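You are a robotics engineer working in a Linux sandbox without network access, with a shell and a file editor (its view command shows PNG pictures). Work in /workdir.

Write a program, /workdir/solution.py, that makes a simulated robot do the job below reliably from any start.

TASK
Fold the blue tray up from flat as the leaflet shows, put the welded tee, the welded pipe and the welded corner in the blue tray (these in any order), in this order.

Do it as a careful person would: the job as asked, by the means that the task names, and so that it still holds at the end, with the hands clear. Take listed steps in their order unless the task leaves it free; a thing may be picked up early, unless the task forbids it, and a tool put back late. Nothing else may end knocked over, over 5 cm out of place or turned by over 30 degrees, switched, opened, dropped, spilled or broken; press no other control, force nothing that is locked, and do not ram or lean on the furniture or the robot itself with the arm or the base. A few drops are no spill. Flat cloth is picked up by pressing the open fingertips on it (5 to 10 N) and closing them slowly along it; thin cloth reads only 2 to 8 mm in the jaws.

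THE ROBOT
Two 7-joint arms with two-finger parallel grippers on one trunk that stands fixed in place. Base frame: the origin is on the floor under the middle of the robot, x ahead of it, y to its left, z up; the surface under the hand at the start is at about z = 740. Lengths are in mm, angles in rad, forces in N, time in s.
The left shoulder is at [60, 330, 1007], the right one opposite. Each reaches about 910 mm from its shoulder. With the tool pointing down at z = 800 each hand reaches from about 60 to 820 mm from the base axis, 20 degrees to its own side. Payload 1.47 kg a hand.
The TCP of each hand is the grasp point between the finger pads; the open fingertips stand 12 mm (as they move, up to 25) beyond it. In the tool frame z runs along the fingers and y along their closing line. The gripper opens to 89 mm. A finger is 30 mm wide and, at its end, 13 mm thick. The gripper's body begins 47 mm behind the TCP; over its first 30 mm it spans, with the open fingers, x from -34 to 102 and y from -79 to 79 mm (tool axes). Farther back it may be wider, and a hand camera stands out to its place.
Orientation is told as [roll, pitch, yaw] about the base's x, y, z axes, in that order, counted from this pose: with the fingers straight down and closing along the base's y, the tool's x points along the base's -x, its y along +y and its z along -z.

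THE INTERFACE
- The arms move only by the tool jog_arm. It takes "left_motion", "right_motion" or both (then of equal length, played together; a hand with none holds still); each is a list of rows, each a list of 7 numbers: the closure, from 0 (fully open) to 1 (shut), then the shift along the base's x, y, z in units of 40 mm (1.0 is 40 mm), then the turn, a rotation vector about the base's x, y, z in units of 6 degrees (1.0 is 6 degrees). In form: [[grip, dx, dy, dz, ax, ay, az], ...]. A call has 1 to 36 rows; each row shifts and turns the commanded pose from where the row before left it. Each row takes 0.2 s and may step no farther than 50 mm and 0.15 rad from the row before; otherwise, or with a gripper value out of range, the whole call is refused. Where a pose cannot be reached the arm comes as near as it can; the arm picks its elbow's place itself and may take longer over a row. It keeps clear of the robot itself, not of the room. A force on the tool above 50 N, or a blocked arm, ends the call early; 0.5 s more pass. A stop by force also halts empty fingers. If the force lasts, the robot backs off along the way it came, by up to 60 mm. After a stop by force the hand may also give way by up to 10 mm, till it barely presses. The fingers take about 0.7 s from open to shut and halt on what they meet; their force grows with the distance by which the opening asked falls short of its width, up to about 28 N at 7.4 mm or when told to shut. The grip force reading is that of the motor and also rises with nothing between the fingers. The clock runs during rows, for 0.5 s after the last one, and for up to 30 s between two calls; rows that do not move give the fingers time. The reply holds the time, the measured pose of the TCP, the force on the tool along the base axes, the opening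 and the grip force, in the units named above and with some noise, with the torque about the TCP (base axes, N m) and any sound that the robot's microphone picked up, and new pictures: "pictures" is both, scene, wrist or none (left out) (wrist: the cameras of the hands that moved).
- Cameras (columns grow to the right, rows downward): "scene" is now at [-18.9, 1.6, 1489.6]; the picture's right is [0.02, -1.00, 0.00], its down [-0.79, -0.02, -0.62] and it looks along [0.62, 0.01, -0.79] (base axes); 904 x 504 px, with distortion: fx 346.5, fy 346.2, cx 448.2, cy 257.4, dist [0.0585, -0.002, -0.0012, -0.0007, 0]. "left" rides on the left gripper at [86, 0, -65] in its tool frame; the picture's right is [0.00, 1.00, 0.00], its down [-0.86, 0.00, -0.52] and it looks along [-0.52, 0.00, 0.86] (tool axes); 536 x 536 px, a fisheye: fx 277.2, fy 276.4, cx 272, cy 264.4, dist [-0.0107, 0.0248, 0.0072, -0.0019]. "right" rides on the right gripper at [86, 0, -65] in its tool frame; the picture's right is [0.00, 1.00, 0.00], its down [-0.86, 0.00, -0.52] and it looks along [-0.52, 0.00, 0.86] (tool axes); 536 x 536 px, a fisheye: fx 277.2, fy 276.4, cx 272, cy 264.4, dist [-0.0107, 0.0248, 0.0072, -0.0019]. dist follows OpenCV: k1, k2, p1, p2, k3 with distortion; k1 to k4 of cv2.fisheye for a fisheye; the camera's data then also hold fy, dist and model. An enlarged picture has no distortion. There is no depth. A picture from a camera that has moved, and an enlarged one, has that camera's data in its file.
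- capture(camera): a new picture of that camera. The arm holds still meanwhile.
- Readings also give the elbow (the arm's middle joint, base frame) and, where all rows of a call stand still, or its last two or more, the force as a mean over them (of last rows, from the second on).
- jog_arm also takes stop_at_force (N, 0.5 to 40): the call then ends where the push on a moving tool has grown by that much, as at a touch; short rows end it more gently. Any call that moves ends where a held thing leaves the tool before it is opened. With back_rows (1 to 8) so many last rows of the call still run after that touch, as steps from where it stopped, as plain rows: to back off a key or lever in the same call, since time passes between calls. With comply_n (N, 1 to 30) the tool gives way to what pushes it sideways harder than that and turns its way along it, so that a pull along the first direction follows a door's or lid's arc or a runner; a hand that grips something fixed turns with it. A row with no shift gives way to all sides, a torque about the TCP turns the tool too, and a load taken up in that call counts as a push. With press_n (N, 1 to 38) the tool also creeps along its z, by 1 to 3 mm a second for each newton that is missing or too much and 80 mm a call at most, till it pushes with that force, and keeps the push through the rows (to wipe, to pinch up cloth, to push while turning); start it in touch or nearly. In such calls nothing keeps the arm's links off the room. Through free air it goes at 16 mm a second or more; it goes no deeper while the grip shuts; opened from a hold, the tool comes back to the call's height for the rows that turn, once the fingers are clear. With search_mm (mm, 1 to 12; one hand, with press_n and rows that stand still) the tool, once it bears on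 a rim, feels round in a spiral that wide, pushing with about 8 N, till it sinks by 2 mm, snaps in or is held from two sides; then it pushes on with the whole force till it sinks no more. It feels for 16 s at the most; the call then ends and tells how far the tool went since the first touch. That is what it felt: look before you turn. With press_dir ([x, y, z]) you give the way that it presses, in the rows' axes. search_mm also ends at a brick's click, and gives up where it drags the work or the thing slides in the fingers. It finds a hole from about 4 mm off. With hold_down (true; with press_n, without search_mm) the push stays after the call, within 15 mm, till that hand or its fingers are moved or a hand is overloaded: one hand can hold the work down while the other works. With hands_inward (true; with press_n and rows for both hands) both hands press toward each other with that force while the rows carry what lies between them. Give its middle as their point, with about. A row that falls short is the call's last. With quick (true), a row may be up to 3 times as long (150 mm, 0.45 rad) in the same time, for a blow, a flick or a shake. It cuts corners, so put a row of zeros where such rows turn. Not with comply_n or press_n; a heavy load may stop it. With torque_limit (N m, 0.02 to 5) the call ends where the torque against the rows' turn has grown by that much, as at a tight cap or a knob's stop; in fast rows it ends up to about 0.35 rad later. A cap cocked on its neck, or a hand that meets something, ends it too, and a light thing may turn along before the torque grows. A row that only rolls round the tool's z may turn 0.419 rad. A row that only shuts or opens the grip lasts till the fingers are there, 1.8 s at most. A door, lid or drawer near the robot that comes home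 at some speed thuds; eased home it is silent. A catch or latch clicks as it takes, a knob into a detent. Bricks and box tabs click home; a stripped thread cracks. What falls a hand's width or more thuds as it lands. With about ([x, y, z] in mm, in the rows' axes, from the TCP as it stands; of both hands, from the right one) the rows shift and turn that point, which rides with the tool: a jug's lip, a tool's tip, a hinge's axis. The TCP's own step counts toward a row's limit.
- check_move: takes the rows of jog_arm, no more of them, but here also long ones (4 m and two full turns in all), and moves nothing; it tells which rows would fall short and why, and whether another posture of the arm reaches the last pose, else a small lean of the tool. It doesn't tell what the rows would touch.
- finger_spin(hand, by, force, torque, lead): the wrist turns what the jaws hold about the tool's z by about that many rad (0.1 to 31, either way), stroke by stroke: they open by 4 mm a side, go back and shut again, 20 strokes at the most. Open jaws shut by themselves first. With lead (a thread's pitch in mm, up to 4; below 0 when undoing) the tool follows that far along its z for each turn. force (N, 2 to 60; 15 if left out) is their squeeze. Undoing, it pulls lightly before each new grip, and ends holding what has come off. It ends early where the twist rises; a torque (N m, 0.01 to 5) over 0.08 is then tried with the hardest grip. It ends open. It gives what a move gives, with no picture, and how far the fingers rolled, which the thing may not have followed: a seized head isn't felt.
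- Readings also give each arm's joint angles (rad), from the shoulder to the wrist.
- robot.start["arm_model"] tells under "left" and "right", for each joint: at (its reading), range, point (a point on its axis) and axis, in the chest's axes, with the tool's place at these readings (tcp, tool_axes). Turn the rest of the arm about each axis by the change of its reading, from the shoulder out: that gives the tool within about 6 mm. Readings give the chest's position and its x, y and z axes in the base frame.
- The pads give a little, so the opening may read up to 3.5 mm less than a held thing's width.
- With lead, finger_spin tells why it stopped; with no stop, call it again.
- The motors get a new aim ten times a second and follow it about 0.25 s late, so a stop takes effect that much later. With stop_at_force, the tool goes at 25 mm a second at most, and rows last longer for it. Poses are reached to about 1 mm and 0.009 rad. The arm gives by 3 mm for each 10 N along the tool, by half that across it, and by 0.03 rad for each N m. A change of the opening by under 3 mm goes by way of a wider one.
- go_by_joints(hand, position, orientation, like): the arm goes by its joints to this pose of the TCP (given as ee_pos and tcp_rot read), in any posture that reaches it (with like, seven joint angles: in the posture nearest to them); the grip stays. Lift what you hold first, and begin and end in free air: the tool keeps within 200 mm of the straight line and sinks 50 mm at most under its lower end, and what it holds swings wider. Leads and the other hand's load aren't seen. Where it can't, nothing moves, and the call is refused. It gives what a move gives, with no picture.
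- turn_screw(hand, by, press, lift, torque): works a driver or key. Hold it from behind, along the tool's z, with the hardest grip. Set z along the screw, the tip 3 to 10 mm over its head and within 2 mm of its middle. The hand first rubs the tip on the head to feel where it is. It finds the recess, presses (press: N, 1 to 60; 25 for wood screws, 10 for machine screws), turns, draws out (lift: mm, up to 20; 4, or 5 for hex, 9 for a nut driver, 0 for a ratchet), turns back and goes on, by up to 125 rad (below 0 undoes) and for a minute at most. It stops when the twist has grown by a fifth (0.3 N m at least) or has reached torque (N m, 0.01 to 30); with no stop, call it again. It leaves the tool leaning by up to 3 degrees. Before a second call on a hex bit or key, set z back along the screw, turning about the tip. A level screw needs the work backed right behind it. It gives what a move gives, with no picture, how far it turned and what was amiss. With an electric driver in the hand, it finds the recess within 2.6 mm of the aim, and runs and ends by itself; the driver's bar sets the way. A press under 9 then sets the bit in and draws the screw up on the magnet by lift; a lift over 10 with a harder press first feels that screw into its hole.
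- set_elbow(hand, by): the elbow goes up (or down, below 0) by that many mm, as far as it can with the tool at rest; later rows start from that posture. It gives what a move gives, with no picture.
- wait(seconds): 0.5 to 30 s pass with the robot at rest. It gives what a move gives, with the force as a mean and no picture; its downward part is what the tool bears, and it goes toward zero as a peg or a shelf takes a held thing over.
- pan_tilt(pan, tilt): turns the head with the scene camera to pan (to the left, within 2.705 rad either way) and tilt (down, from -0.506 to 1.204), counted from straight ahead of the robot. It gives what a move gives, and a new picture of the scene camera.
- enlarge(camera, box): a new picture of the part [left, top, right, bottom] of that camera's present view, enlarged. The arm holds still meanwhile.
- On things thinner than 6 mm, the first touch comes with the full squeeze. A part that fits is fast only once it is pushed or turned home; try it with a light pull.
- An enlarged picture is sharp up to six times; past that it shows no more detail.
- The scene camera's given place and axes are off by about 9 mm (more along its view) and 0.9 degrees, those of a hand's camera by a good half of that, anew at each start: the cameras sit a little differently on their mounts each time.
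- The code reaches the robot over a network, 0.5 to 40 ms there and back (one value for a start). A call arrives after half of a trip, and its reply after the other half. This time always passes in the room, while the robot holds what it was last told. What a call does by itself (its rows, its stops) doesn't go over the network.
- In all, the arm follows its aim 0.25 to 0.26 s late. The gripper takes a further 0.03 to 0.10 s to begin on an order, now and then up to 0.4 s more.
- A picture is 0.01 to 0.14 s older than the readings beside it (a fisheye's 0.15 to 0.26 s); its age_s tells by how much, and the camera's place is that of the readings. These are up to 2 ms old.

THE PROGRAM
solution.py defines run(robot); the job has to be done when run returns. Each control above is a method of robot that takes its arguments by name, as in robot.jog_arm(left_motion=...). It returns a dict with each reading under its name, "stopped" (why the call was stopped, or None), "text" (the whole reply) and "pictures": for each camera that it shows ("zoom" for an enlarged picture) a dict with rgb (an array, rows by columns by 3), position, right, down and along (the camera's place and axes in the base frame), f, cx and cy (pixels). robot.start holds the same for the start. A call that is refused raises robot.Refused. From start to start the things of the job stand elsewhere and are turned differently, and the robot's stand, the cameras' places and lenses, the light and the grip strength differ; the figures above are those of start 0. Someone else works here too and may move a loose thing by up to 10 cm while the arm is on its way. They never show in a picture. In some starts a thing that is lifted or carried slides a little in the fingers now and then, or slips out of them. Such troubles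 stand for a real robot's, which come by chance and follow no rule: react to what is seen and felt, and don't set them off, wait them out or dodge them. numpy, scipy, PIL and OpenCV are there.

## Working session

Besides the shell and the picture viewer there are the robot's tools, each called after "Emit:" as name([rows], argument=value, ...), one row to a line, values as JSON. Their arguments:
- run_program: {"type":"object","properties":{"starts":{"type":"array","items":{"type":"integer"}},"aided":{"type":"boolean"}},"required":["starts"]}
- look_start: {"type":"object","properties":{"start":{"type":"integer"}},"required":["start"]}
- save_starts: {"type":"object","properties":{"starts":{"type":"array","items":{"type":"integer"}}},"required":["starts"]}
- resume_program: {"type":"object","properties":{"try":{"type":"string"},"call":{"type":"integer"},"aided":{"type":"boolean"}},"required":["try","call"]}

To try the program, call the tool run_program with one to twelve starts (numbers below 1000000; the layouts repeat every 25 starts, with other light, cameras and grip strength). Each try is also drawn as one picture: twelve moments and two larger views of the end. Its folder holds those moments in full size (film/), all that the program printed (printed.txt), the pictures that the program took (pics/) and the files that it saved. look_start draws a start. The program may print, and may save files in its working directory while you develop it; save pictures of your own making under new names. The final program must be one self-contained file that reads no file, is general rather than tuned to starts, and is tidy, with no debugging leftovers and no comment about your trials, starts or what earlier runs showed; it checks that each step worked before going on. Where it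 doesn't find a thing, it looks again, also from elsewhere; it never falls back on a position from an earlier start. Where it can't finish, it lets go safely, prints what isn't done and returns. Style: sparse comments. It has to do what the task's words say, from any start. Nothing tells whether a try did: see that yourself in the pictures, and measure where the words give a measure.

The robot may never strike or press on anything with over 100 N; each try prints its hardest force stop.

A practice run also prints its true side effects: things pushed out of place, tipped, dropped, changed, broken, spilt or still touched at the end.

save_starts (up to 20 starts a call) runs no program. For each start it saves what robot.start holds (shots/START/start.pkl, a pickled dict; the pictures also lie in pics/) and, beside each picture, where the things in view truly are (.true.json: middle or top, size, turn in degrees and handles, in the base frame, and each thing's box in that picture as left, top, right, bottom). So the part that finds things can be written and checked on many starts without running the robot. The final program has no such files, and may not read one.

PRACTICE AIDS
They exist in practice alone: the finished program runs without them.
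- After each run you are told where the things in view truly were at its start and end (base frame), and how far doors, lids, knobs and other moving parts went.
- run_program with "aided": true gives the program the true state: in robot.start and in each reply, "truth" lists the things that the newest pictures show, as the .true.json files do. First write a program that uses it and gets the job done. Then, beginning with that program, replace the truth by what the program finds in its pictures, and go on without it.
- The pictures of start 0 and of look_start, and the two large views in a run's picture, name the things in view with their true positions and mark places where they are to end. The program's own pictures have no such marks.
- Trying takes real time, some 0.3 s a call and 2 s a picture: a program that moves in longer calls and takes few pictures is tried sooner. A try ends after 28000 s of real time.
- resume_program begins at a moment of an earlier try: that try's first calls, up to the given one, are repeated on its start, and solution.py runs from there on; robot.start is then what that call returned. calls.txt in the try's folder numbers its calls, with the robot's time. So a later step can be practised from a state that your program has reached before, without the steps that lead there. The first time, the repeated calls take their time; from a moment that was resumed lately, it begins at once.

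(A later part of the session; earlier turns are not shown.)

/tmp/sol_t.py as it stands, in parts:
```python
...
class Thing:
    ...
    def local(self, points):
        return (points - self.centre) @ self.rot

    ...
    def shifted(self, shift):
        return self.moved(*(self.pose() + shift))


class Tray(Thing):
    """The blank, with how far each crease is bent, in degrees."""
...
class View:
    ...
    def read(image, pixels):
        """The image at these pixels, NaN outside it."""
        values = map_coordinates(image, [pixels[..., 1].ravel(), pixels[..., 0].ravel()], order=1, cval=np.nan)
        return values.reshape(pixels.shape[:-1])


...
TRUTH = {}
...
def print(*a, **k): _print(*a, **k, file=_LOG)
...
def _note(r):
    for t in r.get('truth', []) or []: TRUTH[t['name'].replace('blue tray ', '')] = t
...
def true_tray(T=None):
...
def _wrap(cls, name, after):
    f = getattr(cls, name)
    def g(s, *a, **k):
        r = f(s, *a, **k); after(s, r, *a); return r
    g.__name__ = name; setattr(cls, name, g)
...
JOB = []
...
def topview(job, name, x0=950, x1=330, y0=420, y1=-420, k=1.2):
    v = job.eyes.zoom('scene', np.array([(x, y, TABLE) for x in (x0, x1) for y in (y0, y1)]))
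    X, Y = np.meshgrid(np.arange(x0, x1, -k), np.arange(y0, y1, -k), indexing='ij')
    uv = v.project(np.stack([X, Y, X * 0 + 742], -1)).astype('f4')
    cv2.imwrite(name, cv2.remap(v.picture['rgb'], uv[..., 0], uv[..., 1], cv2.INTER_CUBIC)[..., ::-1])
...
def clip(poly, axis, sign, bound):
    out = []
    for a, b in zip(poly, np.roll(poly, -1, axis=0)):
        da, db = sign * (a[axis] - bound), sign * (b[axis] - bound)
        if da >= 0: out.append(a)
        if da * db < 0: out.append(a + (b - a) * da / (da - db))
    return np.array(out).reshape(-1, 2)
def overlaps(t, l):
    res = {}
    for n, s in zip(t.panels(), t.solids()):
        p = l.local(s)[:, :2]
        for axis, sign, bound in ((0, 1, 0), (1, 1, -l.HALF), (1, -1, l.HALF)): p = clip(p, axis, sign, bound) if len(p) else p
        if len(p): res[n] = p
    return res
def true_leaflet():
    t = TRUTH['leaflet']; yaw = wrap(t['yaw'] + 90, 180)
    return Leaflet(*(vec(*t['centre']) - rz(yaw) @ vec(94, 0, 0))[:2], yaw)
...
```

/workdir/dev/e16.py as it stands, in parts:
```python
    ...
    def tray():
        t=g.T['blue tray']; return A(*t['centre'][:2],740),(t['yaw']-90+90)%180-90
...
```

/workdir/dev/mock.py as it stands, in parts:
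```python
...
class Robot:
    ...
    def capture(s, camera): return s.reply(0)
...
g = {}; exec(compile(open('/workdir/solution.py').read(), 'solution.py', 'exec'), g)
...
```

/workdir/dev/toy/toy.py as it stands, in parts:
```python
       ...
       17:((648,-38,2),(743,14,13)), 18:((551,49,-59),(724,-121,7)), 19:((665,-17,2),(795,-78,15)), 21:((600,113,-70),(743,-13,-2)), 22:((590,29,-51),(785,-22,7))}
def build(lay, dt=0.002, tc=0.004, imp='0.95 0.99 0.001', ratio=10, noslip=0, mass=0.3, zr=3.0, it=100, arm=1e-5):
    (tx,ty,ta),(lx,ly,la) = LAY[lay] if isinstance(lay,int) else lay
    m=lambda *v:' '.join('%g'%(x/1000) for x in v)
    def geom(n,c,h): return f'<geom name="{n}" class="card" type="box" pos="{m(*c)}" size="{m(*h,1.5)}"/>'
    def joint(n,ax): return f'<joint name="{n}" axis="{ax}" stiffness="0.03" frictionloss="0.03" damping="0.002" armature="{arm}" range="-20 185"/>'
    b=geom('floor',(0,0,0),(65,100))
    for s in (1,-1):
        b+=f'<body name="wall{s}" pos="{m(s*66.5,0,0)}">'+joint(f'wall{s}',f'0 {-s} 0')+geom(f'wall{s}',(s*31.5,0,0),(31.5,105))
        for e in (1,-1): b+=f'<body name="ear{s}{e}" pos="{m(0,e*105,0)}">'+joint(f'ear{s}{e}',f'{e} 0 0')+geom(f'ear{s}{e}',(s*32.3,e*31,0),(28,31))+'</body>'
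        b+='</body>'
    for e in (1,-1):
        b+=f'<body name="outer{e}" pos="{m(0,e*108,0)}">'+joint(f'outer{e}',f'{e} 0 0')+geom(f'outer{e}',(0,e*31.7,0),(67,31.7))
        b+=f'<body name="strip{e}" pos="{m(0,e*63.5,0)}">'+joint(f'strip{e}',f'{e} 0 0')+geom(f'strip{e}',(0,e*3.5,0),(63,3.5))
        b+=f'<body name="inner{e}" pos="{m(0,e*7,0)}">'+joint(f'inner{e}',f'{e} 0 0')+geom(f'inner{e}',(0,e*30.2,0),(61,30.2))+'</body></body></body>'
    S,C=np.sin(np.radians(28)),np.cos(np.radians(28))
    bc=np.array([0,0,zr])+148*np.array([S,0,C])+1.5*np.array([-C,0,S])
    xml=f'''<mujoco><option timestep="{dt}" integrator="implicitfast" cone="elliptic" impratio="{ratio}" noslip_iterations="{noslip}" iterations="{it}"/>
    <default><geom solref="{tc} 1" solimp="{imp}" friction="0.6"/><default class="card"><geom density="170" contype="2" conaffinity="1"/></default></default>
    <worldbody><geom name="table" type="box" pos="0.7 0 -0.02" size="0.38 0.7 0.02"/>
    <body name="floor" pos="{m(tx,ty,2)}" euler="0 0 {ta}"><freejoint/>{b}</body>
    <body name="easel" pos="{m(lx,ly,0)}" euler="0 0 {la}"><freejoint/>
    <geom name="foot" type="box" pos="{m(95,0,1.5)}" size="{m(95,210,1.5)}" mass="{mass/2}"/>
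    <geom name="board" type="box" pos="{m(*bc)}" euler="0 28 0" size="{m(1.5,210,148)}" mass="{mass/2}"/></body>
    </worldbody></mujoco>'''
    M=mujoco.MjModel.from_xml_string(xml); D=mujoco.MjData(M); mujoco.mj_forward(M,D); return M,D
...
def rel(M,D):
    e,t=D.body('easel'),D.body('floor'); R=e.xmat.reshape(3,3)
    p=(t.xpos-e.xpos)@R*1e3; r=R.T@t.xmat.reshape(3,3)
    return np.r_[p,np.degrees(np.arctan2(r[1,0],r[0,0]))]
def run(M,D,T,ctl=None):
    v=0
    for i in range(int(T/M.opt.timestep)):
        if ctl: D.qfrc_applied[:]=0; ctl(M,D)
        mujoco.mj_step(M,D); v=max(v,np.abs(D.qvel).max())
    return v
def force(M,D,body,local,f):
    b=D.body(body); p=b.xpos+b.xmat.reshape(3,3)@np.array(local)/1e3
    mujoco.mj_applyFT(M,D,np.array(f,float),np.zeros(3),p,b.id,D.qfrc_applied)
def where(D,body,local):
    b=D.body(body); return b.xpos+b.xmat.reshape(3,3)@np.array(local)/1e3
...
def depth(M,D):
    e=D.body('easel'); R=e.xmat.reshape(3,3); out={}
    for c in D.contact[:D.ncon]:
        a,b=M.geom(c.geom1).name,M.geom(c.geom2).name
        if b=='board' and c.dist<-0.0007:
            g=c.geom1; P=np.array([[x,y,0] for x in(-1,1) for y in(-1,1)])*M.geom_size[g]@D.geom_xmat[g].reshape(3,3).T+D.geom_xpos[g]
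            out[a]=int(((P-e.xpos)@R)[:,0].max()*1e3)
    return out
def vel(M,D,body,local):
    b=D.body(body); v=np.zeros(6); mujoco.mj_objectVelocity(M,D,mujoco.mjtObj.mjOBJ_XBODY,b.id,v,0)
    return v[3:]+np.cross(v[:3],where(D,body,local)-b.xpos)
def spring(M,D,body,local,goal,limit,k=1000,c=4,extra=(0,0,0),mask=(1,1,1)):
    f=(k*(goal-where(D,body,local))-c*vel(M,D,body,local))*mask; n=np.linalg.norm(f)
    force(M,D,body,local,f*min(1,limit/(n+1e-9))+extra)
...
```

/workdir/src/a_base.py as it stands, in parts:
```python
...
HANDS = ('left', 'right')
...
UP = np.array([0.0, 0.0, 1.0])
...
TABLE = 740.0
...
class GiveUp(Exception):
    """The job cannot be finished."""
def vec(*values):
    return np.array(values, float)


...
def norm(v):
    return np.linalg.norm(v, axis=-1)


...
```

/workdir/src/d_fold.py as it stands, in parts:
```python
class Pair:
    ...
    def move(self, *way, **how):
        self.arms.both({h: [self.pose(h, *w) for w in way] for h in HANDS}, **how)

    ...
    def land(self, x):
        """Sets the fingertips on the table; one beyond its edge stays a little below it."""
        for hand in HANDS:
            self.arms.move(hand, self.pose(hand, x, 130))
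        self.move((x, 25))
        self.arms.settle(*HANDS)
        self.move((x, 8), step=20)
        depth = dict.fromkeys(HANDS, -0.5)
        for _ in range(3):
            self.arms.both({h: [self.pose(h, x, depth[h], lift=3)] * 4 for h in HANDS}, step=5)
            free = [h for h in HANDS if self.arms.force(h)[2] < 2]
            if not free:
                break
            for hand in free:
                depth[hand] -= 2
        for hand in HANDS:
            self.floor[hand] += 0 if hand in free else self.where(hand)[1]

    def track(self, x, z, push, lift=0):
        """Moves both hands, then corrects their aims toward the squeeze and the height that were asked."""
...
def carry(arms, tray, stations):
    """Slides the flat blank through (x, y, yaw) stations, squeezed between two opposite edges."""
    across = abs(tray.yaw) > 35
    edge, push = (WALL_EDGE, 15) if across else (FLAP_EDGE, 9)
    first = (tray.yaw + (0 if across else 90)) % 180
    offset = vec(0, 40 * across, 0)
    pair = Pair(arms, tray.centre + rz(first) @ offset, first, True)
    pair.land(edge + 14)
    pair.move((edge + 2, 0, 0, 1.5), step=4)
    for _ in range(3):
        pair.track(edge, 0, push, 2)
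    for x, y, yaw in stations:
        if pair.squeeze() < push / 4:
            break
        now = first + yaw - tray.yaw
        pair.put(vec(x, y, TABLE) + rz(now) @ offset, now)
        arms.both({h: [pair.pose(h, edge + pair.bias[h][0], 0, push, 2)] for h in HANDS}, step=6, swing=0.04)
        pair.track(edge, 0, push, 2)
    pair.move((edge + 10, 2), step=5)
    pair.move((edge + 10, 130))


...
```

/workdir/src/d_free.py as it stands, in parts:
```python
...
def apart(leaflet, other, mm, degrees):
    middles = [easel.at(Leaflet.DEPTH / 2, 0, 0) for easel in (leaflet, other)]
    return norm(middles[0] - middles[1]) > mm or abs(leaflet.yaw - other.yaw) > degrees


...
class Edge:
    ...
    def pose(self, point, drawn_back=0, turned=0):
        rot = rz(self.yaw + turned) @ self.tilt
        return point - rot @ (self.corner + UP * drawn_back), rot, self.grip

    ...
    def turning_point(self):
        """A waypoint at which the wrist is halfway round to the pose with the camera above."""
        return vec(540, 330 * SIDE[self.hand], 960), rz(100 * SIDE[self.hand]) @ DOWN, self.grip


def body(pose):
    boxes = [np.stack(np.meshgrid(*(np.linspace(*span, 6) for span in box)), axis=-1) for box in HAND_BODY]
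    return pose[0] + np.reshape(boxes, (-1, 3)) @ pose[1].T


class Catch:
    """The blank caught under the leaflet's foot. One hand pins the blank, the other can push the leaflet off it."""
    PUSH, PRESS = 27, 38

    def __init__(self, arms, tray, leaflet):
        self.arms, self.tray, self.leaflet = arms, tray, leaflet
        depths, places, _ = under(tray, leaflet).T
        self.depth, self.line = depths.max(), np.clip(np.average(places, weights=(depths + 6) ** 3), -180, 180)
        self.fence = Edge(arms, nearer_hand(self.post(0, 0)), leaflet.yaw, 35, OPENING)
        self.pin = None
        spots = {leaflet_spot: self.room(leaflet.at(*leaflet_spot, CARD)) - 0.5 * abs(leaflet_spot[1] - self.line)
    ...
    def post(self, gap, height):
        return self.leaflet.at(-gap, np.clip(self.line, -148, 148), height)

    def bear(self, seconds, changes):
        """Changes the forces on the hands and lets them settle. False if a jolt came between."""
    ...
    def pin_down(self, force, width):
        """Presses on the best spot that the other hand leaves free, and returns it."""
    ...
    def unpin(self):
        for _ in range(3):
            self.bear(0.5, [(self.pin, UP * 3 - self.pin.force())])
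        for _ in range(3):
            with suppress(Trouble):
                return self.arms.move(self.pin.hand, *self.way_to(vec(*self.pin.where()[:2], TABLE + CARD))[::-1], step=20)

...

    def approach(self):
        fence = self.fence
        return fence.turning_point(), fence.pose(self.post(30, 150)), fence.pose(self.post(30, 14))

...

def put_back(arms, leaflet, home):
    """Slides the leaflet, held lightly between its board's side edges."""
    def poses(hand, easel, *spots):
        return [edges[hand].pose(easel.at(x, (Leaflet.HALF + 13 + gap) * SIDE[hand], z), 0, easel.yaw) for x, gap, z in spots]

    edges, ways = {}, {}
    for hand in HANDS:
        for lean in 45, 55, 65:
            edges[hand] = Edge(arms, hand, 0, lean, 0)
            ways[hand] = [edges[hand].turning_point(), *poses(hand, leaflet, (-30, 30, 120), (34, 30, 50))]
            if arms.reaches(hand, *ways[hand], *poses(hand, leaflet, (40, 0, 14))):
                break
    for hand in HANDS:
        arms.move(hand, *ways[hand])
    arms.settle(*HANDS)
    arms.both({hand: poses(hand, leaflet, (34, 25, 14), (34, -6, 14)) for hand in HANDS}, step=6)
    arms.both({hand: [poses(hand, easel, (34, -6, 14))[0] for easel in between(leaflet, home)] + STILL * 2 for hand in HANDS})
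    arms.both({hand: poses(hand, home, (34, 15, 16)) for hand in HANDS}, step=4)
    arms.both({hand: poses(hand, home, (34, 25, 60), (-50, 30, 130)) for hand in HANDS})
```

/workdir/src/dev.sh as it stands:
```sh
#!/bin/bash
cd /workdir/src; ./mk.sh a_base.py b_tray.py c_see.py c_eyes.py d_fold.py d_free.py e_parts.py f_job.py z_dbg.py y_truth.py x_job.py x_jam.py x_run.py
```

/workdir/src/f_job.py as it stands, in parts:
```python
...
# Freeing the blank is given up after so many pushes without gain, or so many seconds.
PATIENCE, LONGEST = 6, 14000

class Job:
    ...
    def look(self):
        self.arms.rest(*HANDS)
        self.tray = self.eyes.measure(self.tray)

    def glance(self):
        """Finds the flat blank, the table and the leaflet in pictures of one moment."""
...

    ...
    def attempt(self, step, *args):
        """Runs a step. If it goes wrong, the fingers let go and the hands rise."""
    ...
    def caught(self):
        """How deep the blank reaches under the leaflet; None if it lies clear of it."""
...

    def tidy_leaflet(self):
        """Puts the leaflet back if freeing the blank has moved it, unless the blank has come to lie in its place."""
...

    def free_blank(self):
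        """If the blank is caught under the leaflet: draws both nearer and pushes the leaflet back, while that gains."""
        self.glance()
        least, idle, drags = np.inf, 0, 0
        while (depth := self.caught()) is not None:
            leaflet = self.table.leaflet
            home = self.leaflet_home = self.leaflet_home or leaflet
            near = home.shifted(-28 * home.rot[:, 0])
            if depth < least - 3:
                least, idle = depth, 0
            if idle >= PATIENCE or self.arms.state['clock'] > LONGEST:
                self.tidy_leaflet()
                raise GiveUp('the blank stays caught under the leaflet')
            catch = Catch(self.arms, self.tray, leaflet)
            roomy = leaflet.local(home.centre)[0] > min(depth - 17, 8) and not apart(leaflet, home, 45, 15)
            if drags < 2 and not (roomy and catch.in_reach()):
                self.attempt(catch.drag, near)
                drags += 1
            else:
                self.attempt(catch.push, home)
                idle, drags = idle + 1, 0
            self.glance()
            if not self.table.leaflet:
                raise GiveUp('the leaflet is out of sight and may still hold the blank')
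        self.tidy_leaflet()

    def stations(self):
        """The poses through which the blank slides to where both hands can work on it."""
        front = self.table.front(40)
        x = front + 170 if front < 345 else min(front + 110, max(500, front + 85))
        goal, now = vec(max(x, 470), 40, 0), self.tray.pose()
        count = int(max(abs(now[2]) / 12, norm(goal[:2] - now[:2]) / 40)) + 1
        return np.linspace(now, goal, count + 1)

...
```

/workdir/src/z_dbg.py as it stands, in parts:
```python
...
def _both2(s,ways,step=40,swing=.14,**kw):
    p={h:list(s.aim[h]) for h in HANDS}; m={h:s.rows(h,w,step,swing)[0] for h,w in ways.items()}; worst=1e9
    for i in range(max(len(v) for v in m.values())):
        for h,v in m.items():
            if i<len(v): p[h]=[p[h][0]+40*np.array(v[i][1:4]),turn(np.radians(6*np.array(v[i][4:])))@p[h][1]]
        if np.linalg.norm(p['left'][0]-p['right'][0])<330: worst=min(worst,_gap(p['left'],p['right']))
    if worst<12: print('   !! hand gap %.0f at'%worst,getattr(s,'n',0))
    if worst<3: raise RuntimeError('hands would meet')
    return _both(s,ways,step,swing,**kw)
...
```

```bash
cd /workdir; grep -o 'stopped in row[^;]*;[^=]\{0,40\}' runs/097_start68/log.txt runs/095_start72/log.txt runs/097_start69/log.txt | cut -c1-150 | head -12; grep -n 'stop' runs/097_start68/calls.txt | head -5 | cut -c1-250; sed -n '70,100p' runs/097_start68/trace.txt | cut -c1-190
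```

```text
runs/097_start68/log.txt:stopped in row 1 (right hand): the arm was blocked; the commanded pose is now the measured 
runs/097_start68/log.txt:stopped in row 1 (right hand): the arm was blocked; the commanded pose is now the measured 
runs/097_start68/log.txt:stopped in row 1 (right hand): the arm was blocked; the commanded pose is now the measured 
runs/097_start68/log.txt:stopped in row 1 (right hand): the arm was blocked; the commanded pose is now the measured 
runs/097_start68/log.txt:stopped in row 1 (right hand): the arm was blocked; the commanded pose is now the measured 
runs/097_start68/log.txt:stopped in row 1 (right hand): the arm was blocked; the commanded pose is now the measured 
runs/097_start68/log.txt:stopped in row 17 (left hand): the force on the tool passed its limit at 50 N (the readings are from after the stop); the com
runs/097_start68/log.txt:stopped in row 3 (left hand): the force on the tool passed its limit at 50 N (the readings are from after the stop); the comm
runs/097_start68/log.txt:stopped in row 3 (right hand): the force on the tool passed its limit at 50 N (the readings are from after the stop); the com
runs/095_start72/log.txt:stopped in row 1 (right hand): the arm was blocked; the commanded pose is now the measured 
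runs/095_start72/log.txt:stopped in row 1 (right hand): the arm was blocked; the commanded pose is now the measured 
runs/095_start72/log.txt:stopped in row 1 (right hand): the arm was blocked; the commanded pose is now the measured 
82 wait l [708.   36.1  31.2] [-24.   -2.2  10. ] w90.0 r [545.2  35.7  31.3] [11.9  5.2 38.3] w0.1 | [ 0.2  0.9  0.3  1.5 -1.3  0.5  1.6] [-1.9 -0.7  2.5  2.1 -0.6 -0.1 -1.8]
83 jog_ l [708.1  36.1  31.2] [-24.3  -1.5   9.9] w90.0 r [545.2  35.7  31.4] [14.6  6.3 35.8] w0.1 | [ 0.2  0.9  0.3  1.5 -1.3  0.5  1.6] [-1.9 -0.7  2.5  2.1 -0.6 -0.1 -1.8]
84 wait l [708.4  36.4  31.1] [-22.6  -2.8  10.3] w90.0 r [545.6  35.5  31.4] [13.9  6.5 35.6] w0.1 | [ 0.2  0.9  0.3  1.5 -1.3  0.5  1.6] [-1.9 -0.7  2.5  2.1 -0.6 -0.1 -1.8]
85 jog_ l [708.5  36.4  31.1] [-25.2  -1.8  11.8] w90.0 r [545.6  35.4  31.3] [13.2  6.6 39.9] w0.1 | [ 0.2  0.9  0.3  1.5 -1.3  0.5  1.6] [-1.9 -0.7  2.5  2.1 -0.6 -0.1 -1.8]
86 wait l [708.5  36.3  31.1] [-24.2  -2.   11. ] w90.0 r [545.6  35.4  31.3] [13.8  6.  39.1] w0.1 | [ 0.2  0.9  0.3  1.5 -1.3  0.5  1.6] [-1.9 -0.7  2.5  2.1 -0.6 -0.1 -1.8]
87 jog_ l [708.6  36.2  31. ] [-27.4  -0.8  11. ] w90.0 r [545.7  35.4  31.3] [14.   6.3 38.4] w0.1 | [ 0.2  0.9  0.3  1.5 -1.3  0.5  1.6] [-1.9 -0.7  2.5  2.1 -0.6 -0.1 -1.8]
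88 wait l [709.1  35.9  31. ] [-25.8  -1.3  12.2] w90.0 r [546.2  35.3  31.3] [14.6  6.3 38.7] w0.1 | [ 0.2  0.9  0.3  1.5 -1.3  0.5  1.6] [-1.9 -0.7  2.5  2.1 -0.6 -0.1 -1.8]
89 jog_ l [709.2  35.9  31.2] [-27.6  -1.6  12.6] w90.0 r [546.3  35.3  31.3] [14.5  6.6 37.4] w0.1 | [ 0.2  0.9  0.3  1.5 -1.3  0.5  1.6] [-1.9 -0.7  2.5  2.1 -0.6 -0.1 -1.8]
90 wait l [710.4  35.5  31. ] [-23.9  -3.2  10.3] w90.5 r [547.3  34.6  31.5] [17.2  6.7 35.6] w0.1 | [ 0.2  0.9  0.3  1.5 -1.3  0.5  1.5] [-1.9 -0.7  2.5  2.1 -0.6 -0.1 -1.8]
91 jog_ l [710.4  35.5  30.9] [-26.5  -2.4  12.4] w90.5 r [547.3  34.5  31.4] [16.   7.8 37.5] w0.1 | [ 0.2  0.9  0.3  1.5 -1.3  0.5  1.6] [-1.9 -0.7  2.5  2.1 -0.6 -0.1 -1.8]
92 wait l [710.7  35.2  30.9] [-25.5  -1.7  12.4] w90.5 r [547.5  34.4  31.4] [17.7  7.  37.1] w0.1 | [ 0.2  0.9  0.3  1.5 -1.3  0.5  1.6] [-1.9 -0.7  2.5  2.1 -0.6 -0.1 -1.8]
93 jog_ l [711.6  35.5  31.5] [-2.9  0.7  3.4] w89.8 r [548.6  34.6  32. ] [-0.4  0.6  4.3] w0.1 | [ 0.2  0.9  0.3  1.5 -1.3  0.5  1.6] [-1.9 -0.7  2.5  2.1 -0.6 -0.1 -1.8]
94 jog_ l [712.2  35.   32. ] [-5.  -1.3  1.5] w89.8 r [550.7  35.6  31.9] [2.  1.8 9.3] w0.1 | [ 0.2  0.9  0.3  1.5 -1.3  0.6  1.5] [-2.  -0.7  2.6  2.1 -0.6  0.  -1.9]
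95 wait l [712.3  35.   32. ] [-6.2 -2.   1.5] w89.8 r [550.8  35.6  31.9] [1.2 1.1 9.5] w0.1 | [ 0.2  0.9  0.3  1.5 -1.3  0.6  1.5] [-2.  -0.7  2.6  2.1 -0.6  0.  -1.9]
96 jog_ l [712.1  34.9  32.5] [-1.3 -0.3  1.6] w89.2 r [550.7  35.5  32.2] [ 0.5 -0.8  0.8] w0.1 | [ 0.2  0.9  0.3  1.5 -1.3  0.6  1.5] [-2.  -0.7  2.6  2.1 -0.6  0.  -1.9]
97 jog_ l [714.2  35.7  32.4] [-9.8 -2.2  4.4] w90.2 r [551.2  35.3  31.7] [ 6.8  1.7 15.9] w0.1 | [ 0.2  0.9  0.3  1.5 -1.3  0.6  1.5] [-2.  -0.7  2.6  2.1 -0.6  0.  -1.9]
98 wait l [714.2  35.8  32.3] [-10.2  -2.3   4.8] w90.2 r [551.1  35.3  31.6] [ 6.5  2.8 14.8] w0.1 | [ 0.2  0.9  0.3  1.5 -1.3  0.6  1.5] [-2.  -0.7  2.6  2.1 -0.6  0.  -1.9]
99 jog_ l [714.7  35.8  32.3] [-17.9  -0.7   6.6] w90.2 r [551.1  34.9  31.5] [ 8.   3.6 22.7] w0.1 | [ 0.2  0.9  0.3  1.5 -1.2  0.6  1.5] [-1.9 -0.7  2.5  2.1 -0.6 -0.  -1.9]
100 wait l [714.7  35.7  32.3] [-17.9  -1.    5.6] w90.2 r [551.2  34.9  31.5] [ 7.9  3.5 23. ] w0.1 | [ 0.2  0.9  0.3  1.5 -1.2  0.6  1.5] [-1.9 -0.7  2.5  2.1 -0.6 -0.  -1.9]
101 jog_ l [714.9  36.   32. ] [-19.3  -2.    9.3] w90.2 r [551.4  34.7  31.5] [11.4  4.6 26.7] w0.1 | [ 0.2  0.9  0.3  1.5 -1.3  0.5  1.5] [-1.9 -0.7  2.5  2.1 -0.6 -0.  -1.9]
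102 wait l [715.  36.  32.] [-18.8  -1.8   8. ] w90.2 r [551.5  34.6  31.5] [11.1  5.6 27.5] w0.1 | [ 0.2  0.9  0.3  1.5 -1.3  0.5  1.5] [-1.9 -0.7  2.5  2.1 -0.6 -0.  -1.9]
103 jog_ l [715.1  36.1  31.9] [-22.9  -3.2  11.8] w90.2 r [551.3  34.3  31.4] [11.9  5.9 36.8] w0.1 | [ 0.2  0.9  0.3  1.5 -1.3  0.5  1.5] [-1.9 -0.7  2.5  2.1 -0.6 -0.1 -1.9]
104 wait l [715.2  36.   31.9] [-23.2  -1.6  10.4] w90.2 r [551.4  34.3  31.4] [11.7  6.2 35.6] w0.1 | [ 0.2  0.9  0.3  1.5 -1.3  0.5  1.5] [-1.9 -0.7  2.5  2.1 -0.6 -0.1 -1.9]
105 jog_ l [715.2  36.4  31.8] [-21.5  -3.8  10.1] w90.5 r [551.4  34.2  31.4] [12.3  5.7 37.9] w0.1 | [ 0.2  0.9  0.3  1.5 -1.3  0.5  1.5] [-1.9 -0.7  2.5  2.1 -0.6 -0.1 -1.9]
106 wait l [715.7  36.6  31.6] [-20.8  -4.1  10.6] w90.5 r [551.7  34.2  31.4] [12.8  6.6 37.2] w0.1 | [ 0.2  0.9  0.3  1.5 -1.3  0.5  1.5] [-1.9 -0.7  2.5  2.1 -0.6 -0.1 -1.9]
107 jog_ l [715.8  36.6  31.6] [-26.6  -2.3  10.7] w90.5 r [551.7  34.1  31.3] [12.6  5.9 38. ] w0.1 | [ 0.2  0.9  0.3  1.5 -1.3  0.5  1.5] [-1.9 -0.7  2.5  2.1 -0.6 -0.1 -1.8]
108 wait l [715.8  36.6  31.6] [-25.4  -3.3  11.2] w90.5 r [551.7  34.1  31.3] [13.5  7.6 38.4] w0.1 | [ 0.2  0.9  0.3  1.5 -1.3  0.5  1.5] [-1.9 -0.7  2.5  2.1 -0.6 -0.1 -1.8]
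109 jog_ l [715.9  36.6  31.5] [-25.5  -2.2  11.2] w90.5 r [551.8  34.1  31.3] [13.7  5.9 37.7] w0.1 | [ 0.2  0.9  0.3  1.5 -1.3  0.5  1.5] [-1.9 -0.7  2.5  2.1 -0.6 -0.1 -1.8]
110 wait l [716.2  36.4  31.5] [-24.3  -2.3  11.4] w90.5 r [552.1  33.9  31.3] [14.8  7.8 38.9] w0.1 | [ 0.2  0.9  0.3  1.5 -1.3  0.5  1.5] [-1.9 -0.7  2.5  2.1 -0.6 -0.1 -1.8]
111 jog_ l [716.1  36.2  31.6] [-28.   -1.6  12.6] w90.5 r [552.2  33.9  31.3] [14.7  6.7 36.9] w0.1 | [ 0.2  0.9  0.3  1.5 -1.3  0.5  1.5] [-1.9 -0.7  2.5  2.1 -0.6 -0.1 -1.8]
112 wait l [716.6  35.9  31.6] [-26.6  -2.1  12.4] w90.5 r [552.5  33.7  31.2] [15.6  6.5 35.9] w0.1 | [ 0.2  0.9  0.3  1.5 -1.3  0.5  1.5] [-1.9 -0.7  2.5  2.1 -0.6 -0.1 -1.8]
```

```bash
cd /workdir/dev/toy; python3 - <<'E'
s=open('toy.py').read()
s=s.replace("it=100, arm=1e-5):","it=100, arm=1e-5, mesh=0, rib=0, multi=1, ls=50, xr=0, dens=170):")
s=s.replace("""    def geom(n,c,h): return f'<geom""","""    assets=[]
    def geom(n,c,h):
        if mesh==2 or (mesh and n[:3] in ('ear','inn')):
            sx,sy=np.sign(c[0]) or 1,np.sign(c[1]) or 1
            if n[:3]=='ear': P=[(sx*x,sy*y) for x,y in [(3.8,0),(60.9,0),(58.3,37.5),(45,62.2),(7.1,62.2),(3.8,58.1)]]
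            elif n[:3]=='inn': P=[(x,sy*y) for x,y in [(-63.3,0),(63.3,0),(60,60.5),(-60,60.5)]]
            else: P=[(c[0]+a*h[0],c[1]+b*h[1]) for a in (-1,1) for b in (-1,1)]
            assets.append(f'<mesh name="{n}" vertex="{" ".join(m(x,y,z) for x,y in P for z in (-1.5,1.5))}"/>')
            return f'<geom name="{n}" class="card" type="mesh" mesh="{n}"/>'
        return f'<geom""")
s=s.replace("bc=np.array([0,0,zr])","""ribg=''
    if rib:
        assets.append('<mesh name="rib" vertex="%s"/>'%' '.join(m(x,y,z) for x,z in ((0,3),(188,3),(85,163)) for y in (-1.5,1.5))); ribg='<geom name="rib" type="mesh" mesh="rib" mass="0.02"/>'
    bc=np.array([xr,0,zr])""")
s=s.replace('iterations="{it}"/>','iterations="{it}" ls_iterations="{ls}"><flag multiccd="{"enable" if multi else "disable"}"/></option><asset>{"".join(assets)}</asset>')
s=s.replace('mass="{mass/2}"/></body>','mass="{mass/2}"/>{ribg}</body>').replace('density="170"','density="{dens}"')
open('toy.py','w').write(s)
E
cat > t4.py <<'E'
from toy import *
from multiprocessing import Pool
ST=dict(ratio=10,imp='0.99 0.999 0.001'); SO=dict(ratio=100)
SETS={'so-mesh':{**SO,'mesh':1},'st-mesh':{**ST,'mesh':1},'so-rib':{**SO,'rib':1},'so-it10':{**SO,'it':10,'ls':10},'st-it20':{**ST,'it':20,'ls':20},'so-all':{**SO,'mesh':2},'so-single':{**SO,'mesh':1,'multi':0},'st-ns':{**ST,'noslip':2}}
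def trial(a):
    lay,name=a
    M,D=build(lay,**SETS[name]); run(M,D,1); v0=run(M,D,.5); r0=rel(M,D); d0=depth(M,D)
    R=D.body('easel').xmat.reshape(3,3).copy(); o=D.body('easel').xpos.copy()
    ys=[((c.pos-o)@R)[1] for c in D.contact[:D.ncon] if 'board' in (M.geom(c.geom2).name,M.geom(c.geom1).name) and c.dist<-7e-4]
    if not ys: return 'free'
    y=np.mean(ys)*1e3
    F=D.body('floor'); spot=(o+R@[-.17,y/1e3,.002]-F.xpos)@F.xmat.reshape(3,3)*1e3; p0=where(D,'floor',spot).copy(); t0=D.time
    def ctl(M,D):
        s=min(1,(D.time-t0))
        spring(M,D,'floor',spot,p0,40,k=1500,c=4,extra=(0,0,-30*s),mask=(1,1,0))
        side=((o-where(D,'easel',(0,0,0)))@R)[1]
        force(M,D,'easel',(0,y,5),R@[26*s,500*side,-10*s]-5*vel(M,D,'easel',(0,y,5)))
    run(M,D,1.5,ctl); r1=rel(M,D); v=run(M,D,2,ctl)
    return '%.0f/%.0f/%.2f'%(v0,v,(rel(M,D)-r1)[0]/2)
if __name__=='__main__':
    L=(3,4,8,9,17,18,19,22); P=Pool(2); print(L)
    for n in SETS: print('%-9s'%n,*['%-14s'%r for r in P.map(trial,[(l,n) for l in L])],flush=True)
E
time timeout 500 python3 t4.py 2>&1 | tail -20
```

```text
so-mesh   0/0/-0.12      17/3/-0.38     0/4/-0.00      8/14/-2.56     0/2/-0.10      5/4/-0.03      4/4/-0.03      9/3/-0.33     
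st-mesh   0/0/-0.15      13/9/-575.62   3/3/-0.00      0/51/-3644.51  0/0/-0.34      5/5/-0.04      0/0/-0.03      0/13/-1958.03 
so-rib    0/0/-0.10      0/0/-0.01      0/0/-0.01      0/0/-0.01      6/6/-0.31      0/0/-0.03      0/0/-0.03      0/0/-0.02     
WARNING: Nan, Inf or huge value in QACC at DOF 0. The simulation is unstable. Time = 0.0160.

WARNING: Nan, Inf or huge value in QACC at DOF 0. The simulation is unstable. Time = 0.0240.

WARNING: Nan, Inf or huge value in QACC at DOF 0. The simulation is unstable. Time = 0.0380.

WARNING: Nan, Inf or huge value in QACC at DOF 3. The simulation is unstable. Time = 0.0100.

WARNING: Nan, Inf or huge value in QACC at DOF 3. The simulation is unstable. Time = 0.0200.

WARNING: Nan, Inf or huge value in QACC at DOF 0. The simulation is unstable. Time = 0.0120.

so-it10   free           free           13956150/1118244/0.00 free           439503/912140/0.00 free           free           free          
st-it20   0/6/-3167.32   0/0/-0.02      0/0/-0.02      0/0/-0.01      0/0/-0.14      0/0/-0.05      free           2/0/-0.17     
so-all    0/0/-0.12      19/33/-4361.94 54/44/-0.26    0/35/-1452.31  6/4/-0.05      21/22/-1.09    0/5/-0.11      8/45/-2691.40 
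so-single 8/43/1345.53   14/9/-3065.67  4/3/-0.01      9/23/-1693.94  4/4/-0.10      5/4/-0.02      4/4/-0.03      7/38/-1147.42 
st-ns     0/1/-0.04      0/0/0.12       0/0/-0.00      0/0/-0.01      0/1/0.10       0/0/0.00       0/0/0.01       0/1/0.02      
real	1m24.510s
user	2m33.873s
sys	0m0.284s
```

```bash
cd /workdir; cp src/d_free.py dev/d_free_098.py; cp src/f_job.py dev/f_job_098.py; python3 - <<'E'
import re
p='src/d_free.py'; s=open(p).read()
a=s.index("    def approach(self):"); b=s.index("def put_back(")
s=s[:a]+'''    def lean(self, spot, effort):
        """One round of steering the fence toward its push and the pin toward its spot. False at a jolt."""
        fence, pin, axes = self.fence, self.pin, self.leaflet.rot
        force, off = fence.force() @ axes, (fence.where() - self.post(0, 14)) @ axes
        push = min(self.PUSH * effort, 10 - force[0])
        at_fence = axes @ (vec(-push, 0.5 * off[1], 0.5 * (push + off[2])) - force)
        press, hold = 8 + (self.PRESS - 8) * effort, 2 * (pin.where() - spot) * (1, 1, 0)
        hold *= min(1, 0.7 * max(0, min(press, pin.force()[2])) / (norm(hold) + 0.1))
        at_pin = np.clip(hold + UP * press - pin.force(), -10, 10) * (0.5, 0.5, 1)
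        size = max(norm(at_fence), norm(at_pin))
        return self.bear(0.5 if size > 5 or effort < 1 else 5 if size > 3 else 20, [(fence, at_fence), (pin, at_pin)])

    def push(self, home):
        """Leans on the leaflet's foot till the leaflet has crept off the pinned blank, or it is time to look."""
        arms, fence, ahead = self.arms, self.fence, self.leaflet.rot[:, 0]
        arms.move(fence.hand, fence.turning_point(), fence.pose(self.post(30, 150)), fence.pose(self.post(30, 14)))
        arms.move(fence.hand, fence.pose(self.post(6, 14)), step=8)
        # Open fingers fold inward under this load; shut ones prop each other.
        spot, pin = self.pin_down(20, 0), self.pin
        travel = min(self.depth + 45, self.leaflet.local(home.centre)[0] + 45)
        until, effort, jolts, held_at = arms.state['clock'] + 1800, 0.5, 0, np.inf
        while arms.state['clock'] < until and jolts < 12 and pin.where()[2] > TABLE - 9:
            advance = (fence.where() - self.post(0, 14)) @ ahead
            if fence.force() @ ahead < -12:
                held_at = advance
            if advance > min(travel, held_at + 14):
                break
            if self.lean(spot, effort):
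                effort, jolts = min(1, effort + 0.04), max(0, jolts - 0.1)
            else:
                effort, jolts = max(0.3, 0.65 * effort), jolts + 1
        for _ in range(3):
            self.bear(0.5, [(fence, -fence.force()), (pin, UP * 20 - pin.force())])
        place = fence.where() - ahead * 25
        self.unpin()
        arms.move(fence.hand, fence.pose(place), fence.pose(place + UP * 140), fence.turning_point())


'''+s[b:]
s=s.replace("PUSH, PRESS = 27, 38","PUSH, PRESS = 27, 35")
open(p,'w').write(s)

p='src/f_job.py'; s=open(p).read()
a=s.index("    def free_blank(self):"); b=s.index("    def stations(self):")
s=s[:a]+'''    def free_blank(self):
        """If the blank is caught under the leaflet: draws both nearer and pushes the leaflet back, while that gains."""
        self.glance()
        least, idle, drags = np.inf, 0, 0
        while (depth := self.caught()) is not None:
            leaflet = self.table.leaflet
            home = self.leaflet_home = self.leaflet_home or leaflet
            if depth < least - 3:
                least, idle = depth, 0
            astray = depth > least + 15 or apart(leaflet, home, 130, 30)
            if astray or idle >= PATIENCE or self.arms.state['clock'] > LONGEST:
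                self.tidy_leaflet()
                raise GiveUp('the blank stays caught under the leaflet')
            catch, near = Catch(self.arms, self.tray, leaflet), home.shifted(-np.clip(depth + 20, 28, 70) * home.rot[:, 0])
            if drags < 2 and apart(leaflet, near, 25, 8):
                self.attempt(catch.drag, near)
                drags += 1
            else:
                self.attempt(catch.push, home)
                idle, drags = idle + 1, 0
            self.glance()
            if not self.table.leaflet:
                raise GiveUp('the leaflet is out of sight and may still hold the blank')
        self.tidy_leaflet()

'''+s[b:]
s=s.replace("PATIENCE, LONGEST = 6, 14000","PATIENCE, LONGEST = 3, 6000")
open(p,'w').write(s)

p='src/d_fold.py'; s=open(p).read()
s=s.replace("lift=3)] * 4 for h in HANDS}, step=5)","lift=3)] * 4 for h in HANDS}, step=2)")
s=s.replace("""    pair.move((edge + 2, 0, 0, 1.5), step=4)
    pair.track(edge, 0, first_push, 1.5)
""","""    pair.move((edge + 2, 0, 0, 5), step=4)
    pair.track(edge, 0, 4, 5)
    pair.track(edge, 0, first_push, 2)
""")
open(p,'w').write(s)
E
cat > src/x_run.py <<'E'
CAP, EVERY = 2100, 200
LONGEST, PATIENCE = CAP, 4
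LAST = [-99, 0]
def truth_now(job):
    if not TRUTH: return None, None
    TRUTH.pop('leaflet', None); _note(job.arms.robot.capture(camera='scene'))
    return true_tray(), true_leaflet() if 'leaflet' in TRUTH else None
def state(t, l): return '' if not t else ' '.join(['T %d %d %d' % (*t.centre[:2], t.yaw)] + (['L %d %d %d' % (*l.centre[:2], l.yaw)] + ['%s:%.0f@%.0f' % (n[0][0], p[:, 0].max(), p[:, 1].mean()) for n, p in overlaps(t, l).items()] if l else []))
def WATCH_TUG(g, calm, spot, effort):
    arms = g.arms
    if arms.state['clock'] > CAP + 100: raise GiveUp('cap')
    if not calm and LAST[1] < 40: LAST[1] += 1; LAST[0] = min(LAST[0], arms.state['clock'] - EVERY + 12)
    if arms.state['clock'] < LAST[0] + EVERY: return
    LAST[0] = arms.state['clock']
    t, l = truth_now(JOB[0]); I = lambda v: np.round(v).astype(int); L = g.leaflet
    print('  ', arms.n, 't=%.0f e%.1f' % (arms.state['clock'], effort), 'P', I((t or g.tray).local(g.pin.where()))[:2], I((g.pin.where() - spot) @ L.rot)[:2], I(g.pin.force() @ L.rot), 'F', I(L.local(g.fence.where()))[:2], I(g.fence.force() @ L.rot), state(t, l))
_wrap(Catch, 'lean', WATCH_TUG)
def _gl(job, r):
    l = job.table.leaflet; LAST[0] = job.arms.state['clock'] - EVERY + 60
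    print('==', job.arms.n, 't=%.0f' % job.arms.state['clock'], state(Tray(*job.tray.pose()), l), '| true', state(truth_now(job)[0], None))
    topview(job, 'top%04d.png' % job.arms.n)
_wrap(Job, 'glance', _gl)
def _fb(job, r):
    print('FREED t=%.0f' % job.arms.state['clock'])
    if job.arms.state['clock'] > 1100: raise GiveUp('dev stop after freeing')
_wrap(Job, 'free_blank', _fb)
E
src/dev.sh; cat dev/mock.py | head -40; python3 dev/mock.py 095_start69 400 14
```

```text
"""No physics: replays recorded pictures and follows the rows, to catch Python errors."""
import sys, os, pickle, numpy as np, cv2
from scipy.spatial.transform import Rotation as R
os.makedirs('/tmp/mock', exist_ok=True); os.chdir('/tmp/mock')
recs = []
with open('/workdir/runs/%s/rec.pkl' % sys.argv[1], 'rb') as f:
    while True:
        try: recs.append(pickle.load(f))
        except EOFError: break
layout = int(sys.argv[1].split('start')[1]) % 25
start = pickle.load(open('/workdir/shots/%d/start.pkl' % (layout if layout < 12 else 0), 'rb'))
class Robot:
    class Refused(Exception): pass
    def __init__(s): s.start = start; s.s = {k: v for k, v in start.items() if k != 'pictures'}; s.k = 0; s.calls = 0
    def reply(s, dt, **k):
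        s.calls += 1
        if s.calls > int(sys.argv[2]): raise SystemExit('enough')
        s.s['clock'] += dt
        for h in ('left', 'right'): s.s[h + '_contact_force'] = [np.random.randn() * 20, 0, 15] if s.s[h + '_ee_pos'][2] < 800 else [0, 0, 0]
        return {**s.s, 'stopped': None, 'text': '', 'pictures': {}, 'truth': list(recs[0]['truth'].values()), **k}
    def jog_arm(s, **a):
        for h in ('left', 'right'):
            for r in a.get(h + '_motion', []):
                assert np.all(np.isfinite(r)) and np.linalg.norm(r[1:4]) < 1.26, r
                s.s[h + '_ee_pos'] = list(np.array(s.s[h + '_ee_pos']) + 40 * np.array(r[1:4]))
                s.s[h + '_tcp_rot'] = list((R.from_rotvec(np.radians(6) * np.array(r[4:])) * R.from_euler('xyz', s.s[h + '_tcp_rot'])).as_euler('xyz'))
        return s.reply(1)
    def go_by_joints(s, hand, position, orientation, like): s.s[hand + '_ee_pos'], s.s[hand + '_tcp_rot'] = position, orientation; return s.reply(2)
    def wait(s, seconds): return s.reply(seconds)
    def check_move(s, **a): return {'text': 'every row is in reach'}
    def pan_tilt(s, **a): return s.reply(1, pictures={'scene': start['pictures']['scene']})
    def capture(s, camera): return s.reply(0)
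    def enlarge(s, camera, box):
        for _ in recs:
            r = recs[s.k % len(recs)]; s.k += 1
            if camera in r['pics']: p = r['pics'][camera]; return s.reply(0, pictures={'zoom': {**p, 'rgb': cv2.imdecode(p['rgb'], 1)}})
g = {}; exec(compile(open('/workdir/solution.py').read(), 'solution.py', 'exec'), g)
try: g['run'](Robot())
except SystemExit: pass
print(*[l[:150] for l in open('log.txt').read().split('\n')[-int(sys.argv[3]):]], sep='\n')

== 177 t=126 T 649 -12 0 L 808 -81 18 w:27@150 e:34@193 | true T 665 -17 2
>> 178 drag
== 197 t=140 T 653 -19 1 L 783 -80 15 w:43@112 e:47@192 | true T 665 -17 2
>> 198 push
   !! hand gap 2 at 207
  File "solution.py", line 1172, in bear
    self.arms.both({edge.hand: edge.corrected(change) for edge, change in changes}, step=4)
    ~~~~~~~~~~~~~~^^^^^^^^^^^^^^^^^^^^^^^^^^^^^^^^^^^^^^^^^^^^^^^^^^^^^^^^^^^^^^^^^^^^^^^^^
  File "solution.py", line 1639, in _both2
    if worst<3: raise RuntimeError('hands would meet')
                ^^^^^^^^^^^^^^^^^^^^^^^^^^^^^^^^^^^^^^
RuntimeError: hands would meet
```

```bash
cd /workdir; sed -i "s/if worst<12: print('   !! hand gap %.0f at'%worst,getattr(s,'n',0))/if worst<5: print('!gap%.0f'%worst,end=' ')/; /hands would meet/d" src/z_dbg.py; src/dev.sh; python3 dev/mock.py 095_start69 500 6 | cut -c1-150
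```

```text
Not done: folding the tray, the tee, the pipe, the corner (the blank stays caught under the leaflet).
>> 251 drag
== 270 t=192 T 649 -12 0 L 808 -81 18 w:27@150 e:34@193 | true T 665 -17 2
>> 271 push
!gap5 == 303 t=218 T 653 -19 1 L 783 -80 15 w:43@112 e:47@192 | true T 665 -17 2
Not done: folding the tray, the tee, the pipe, the corner (the blank stays caught under the leaflet).
```

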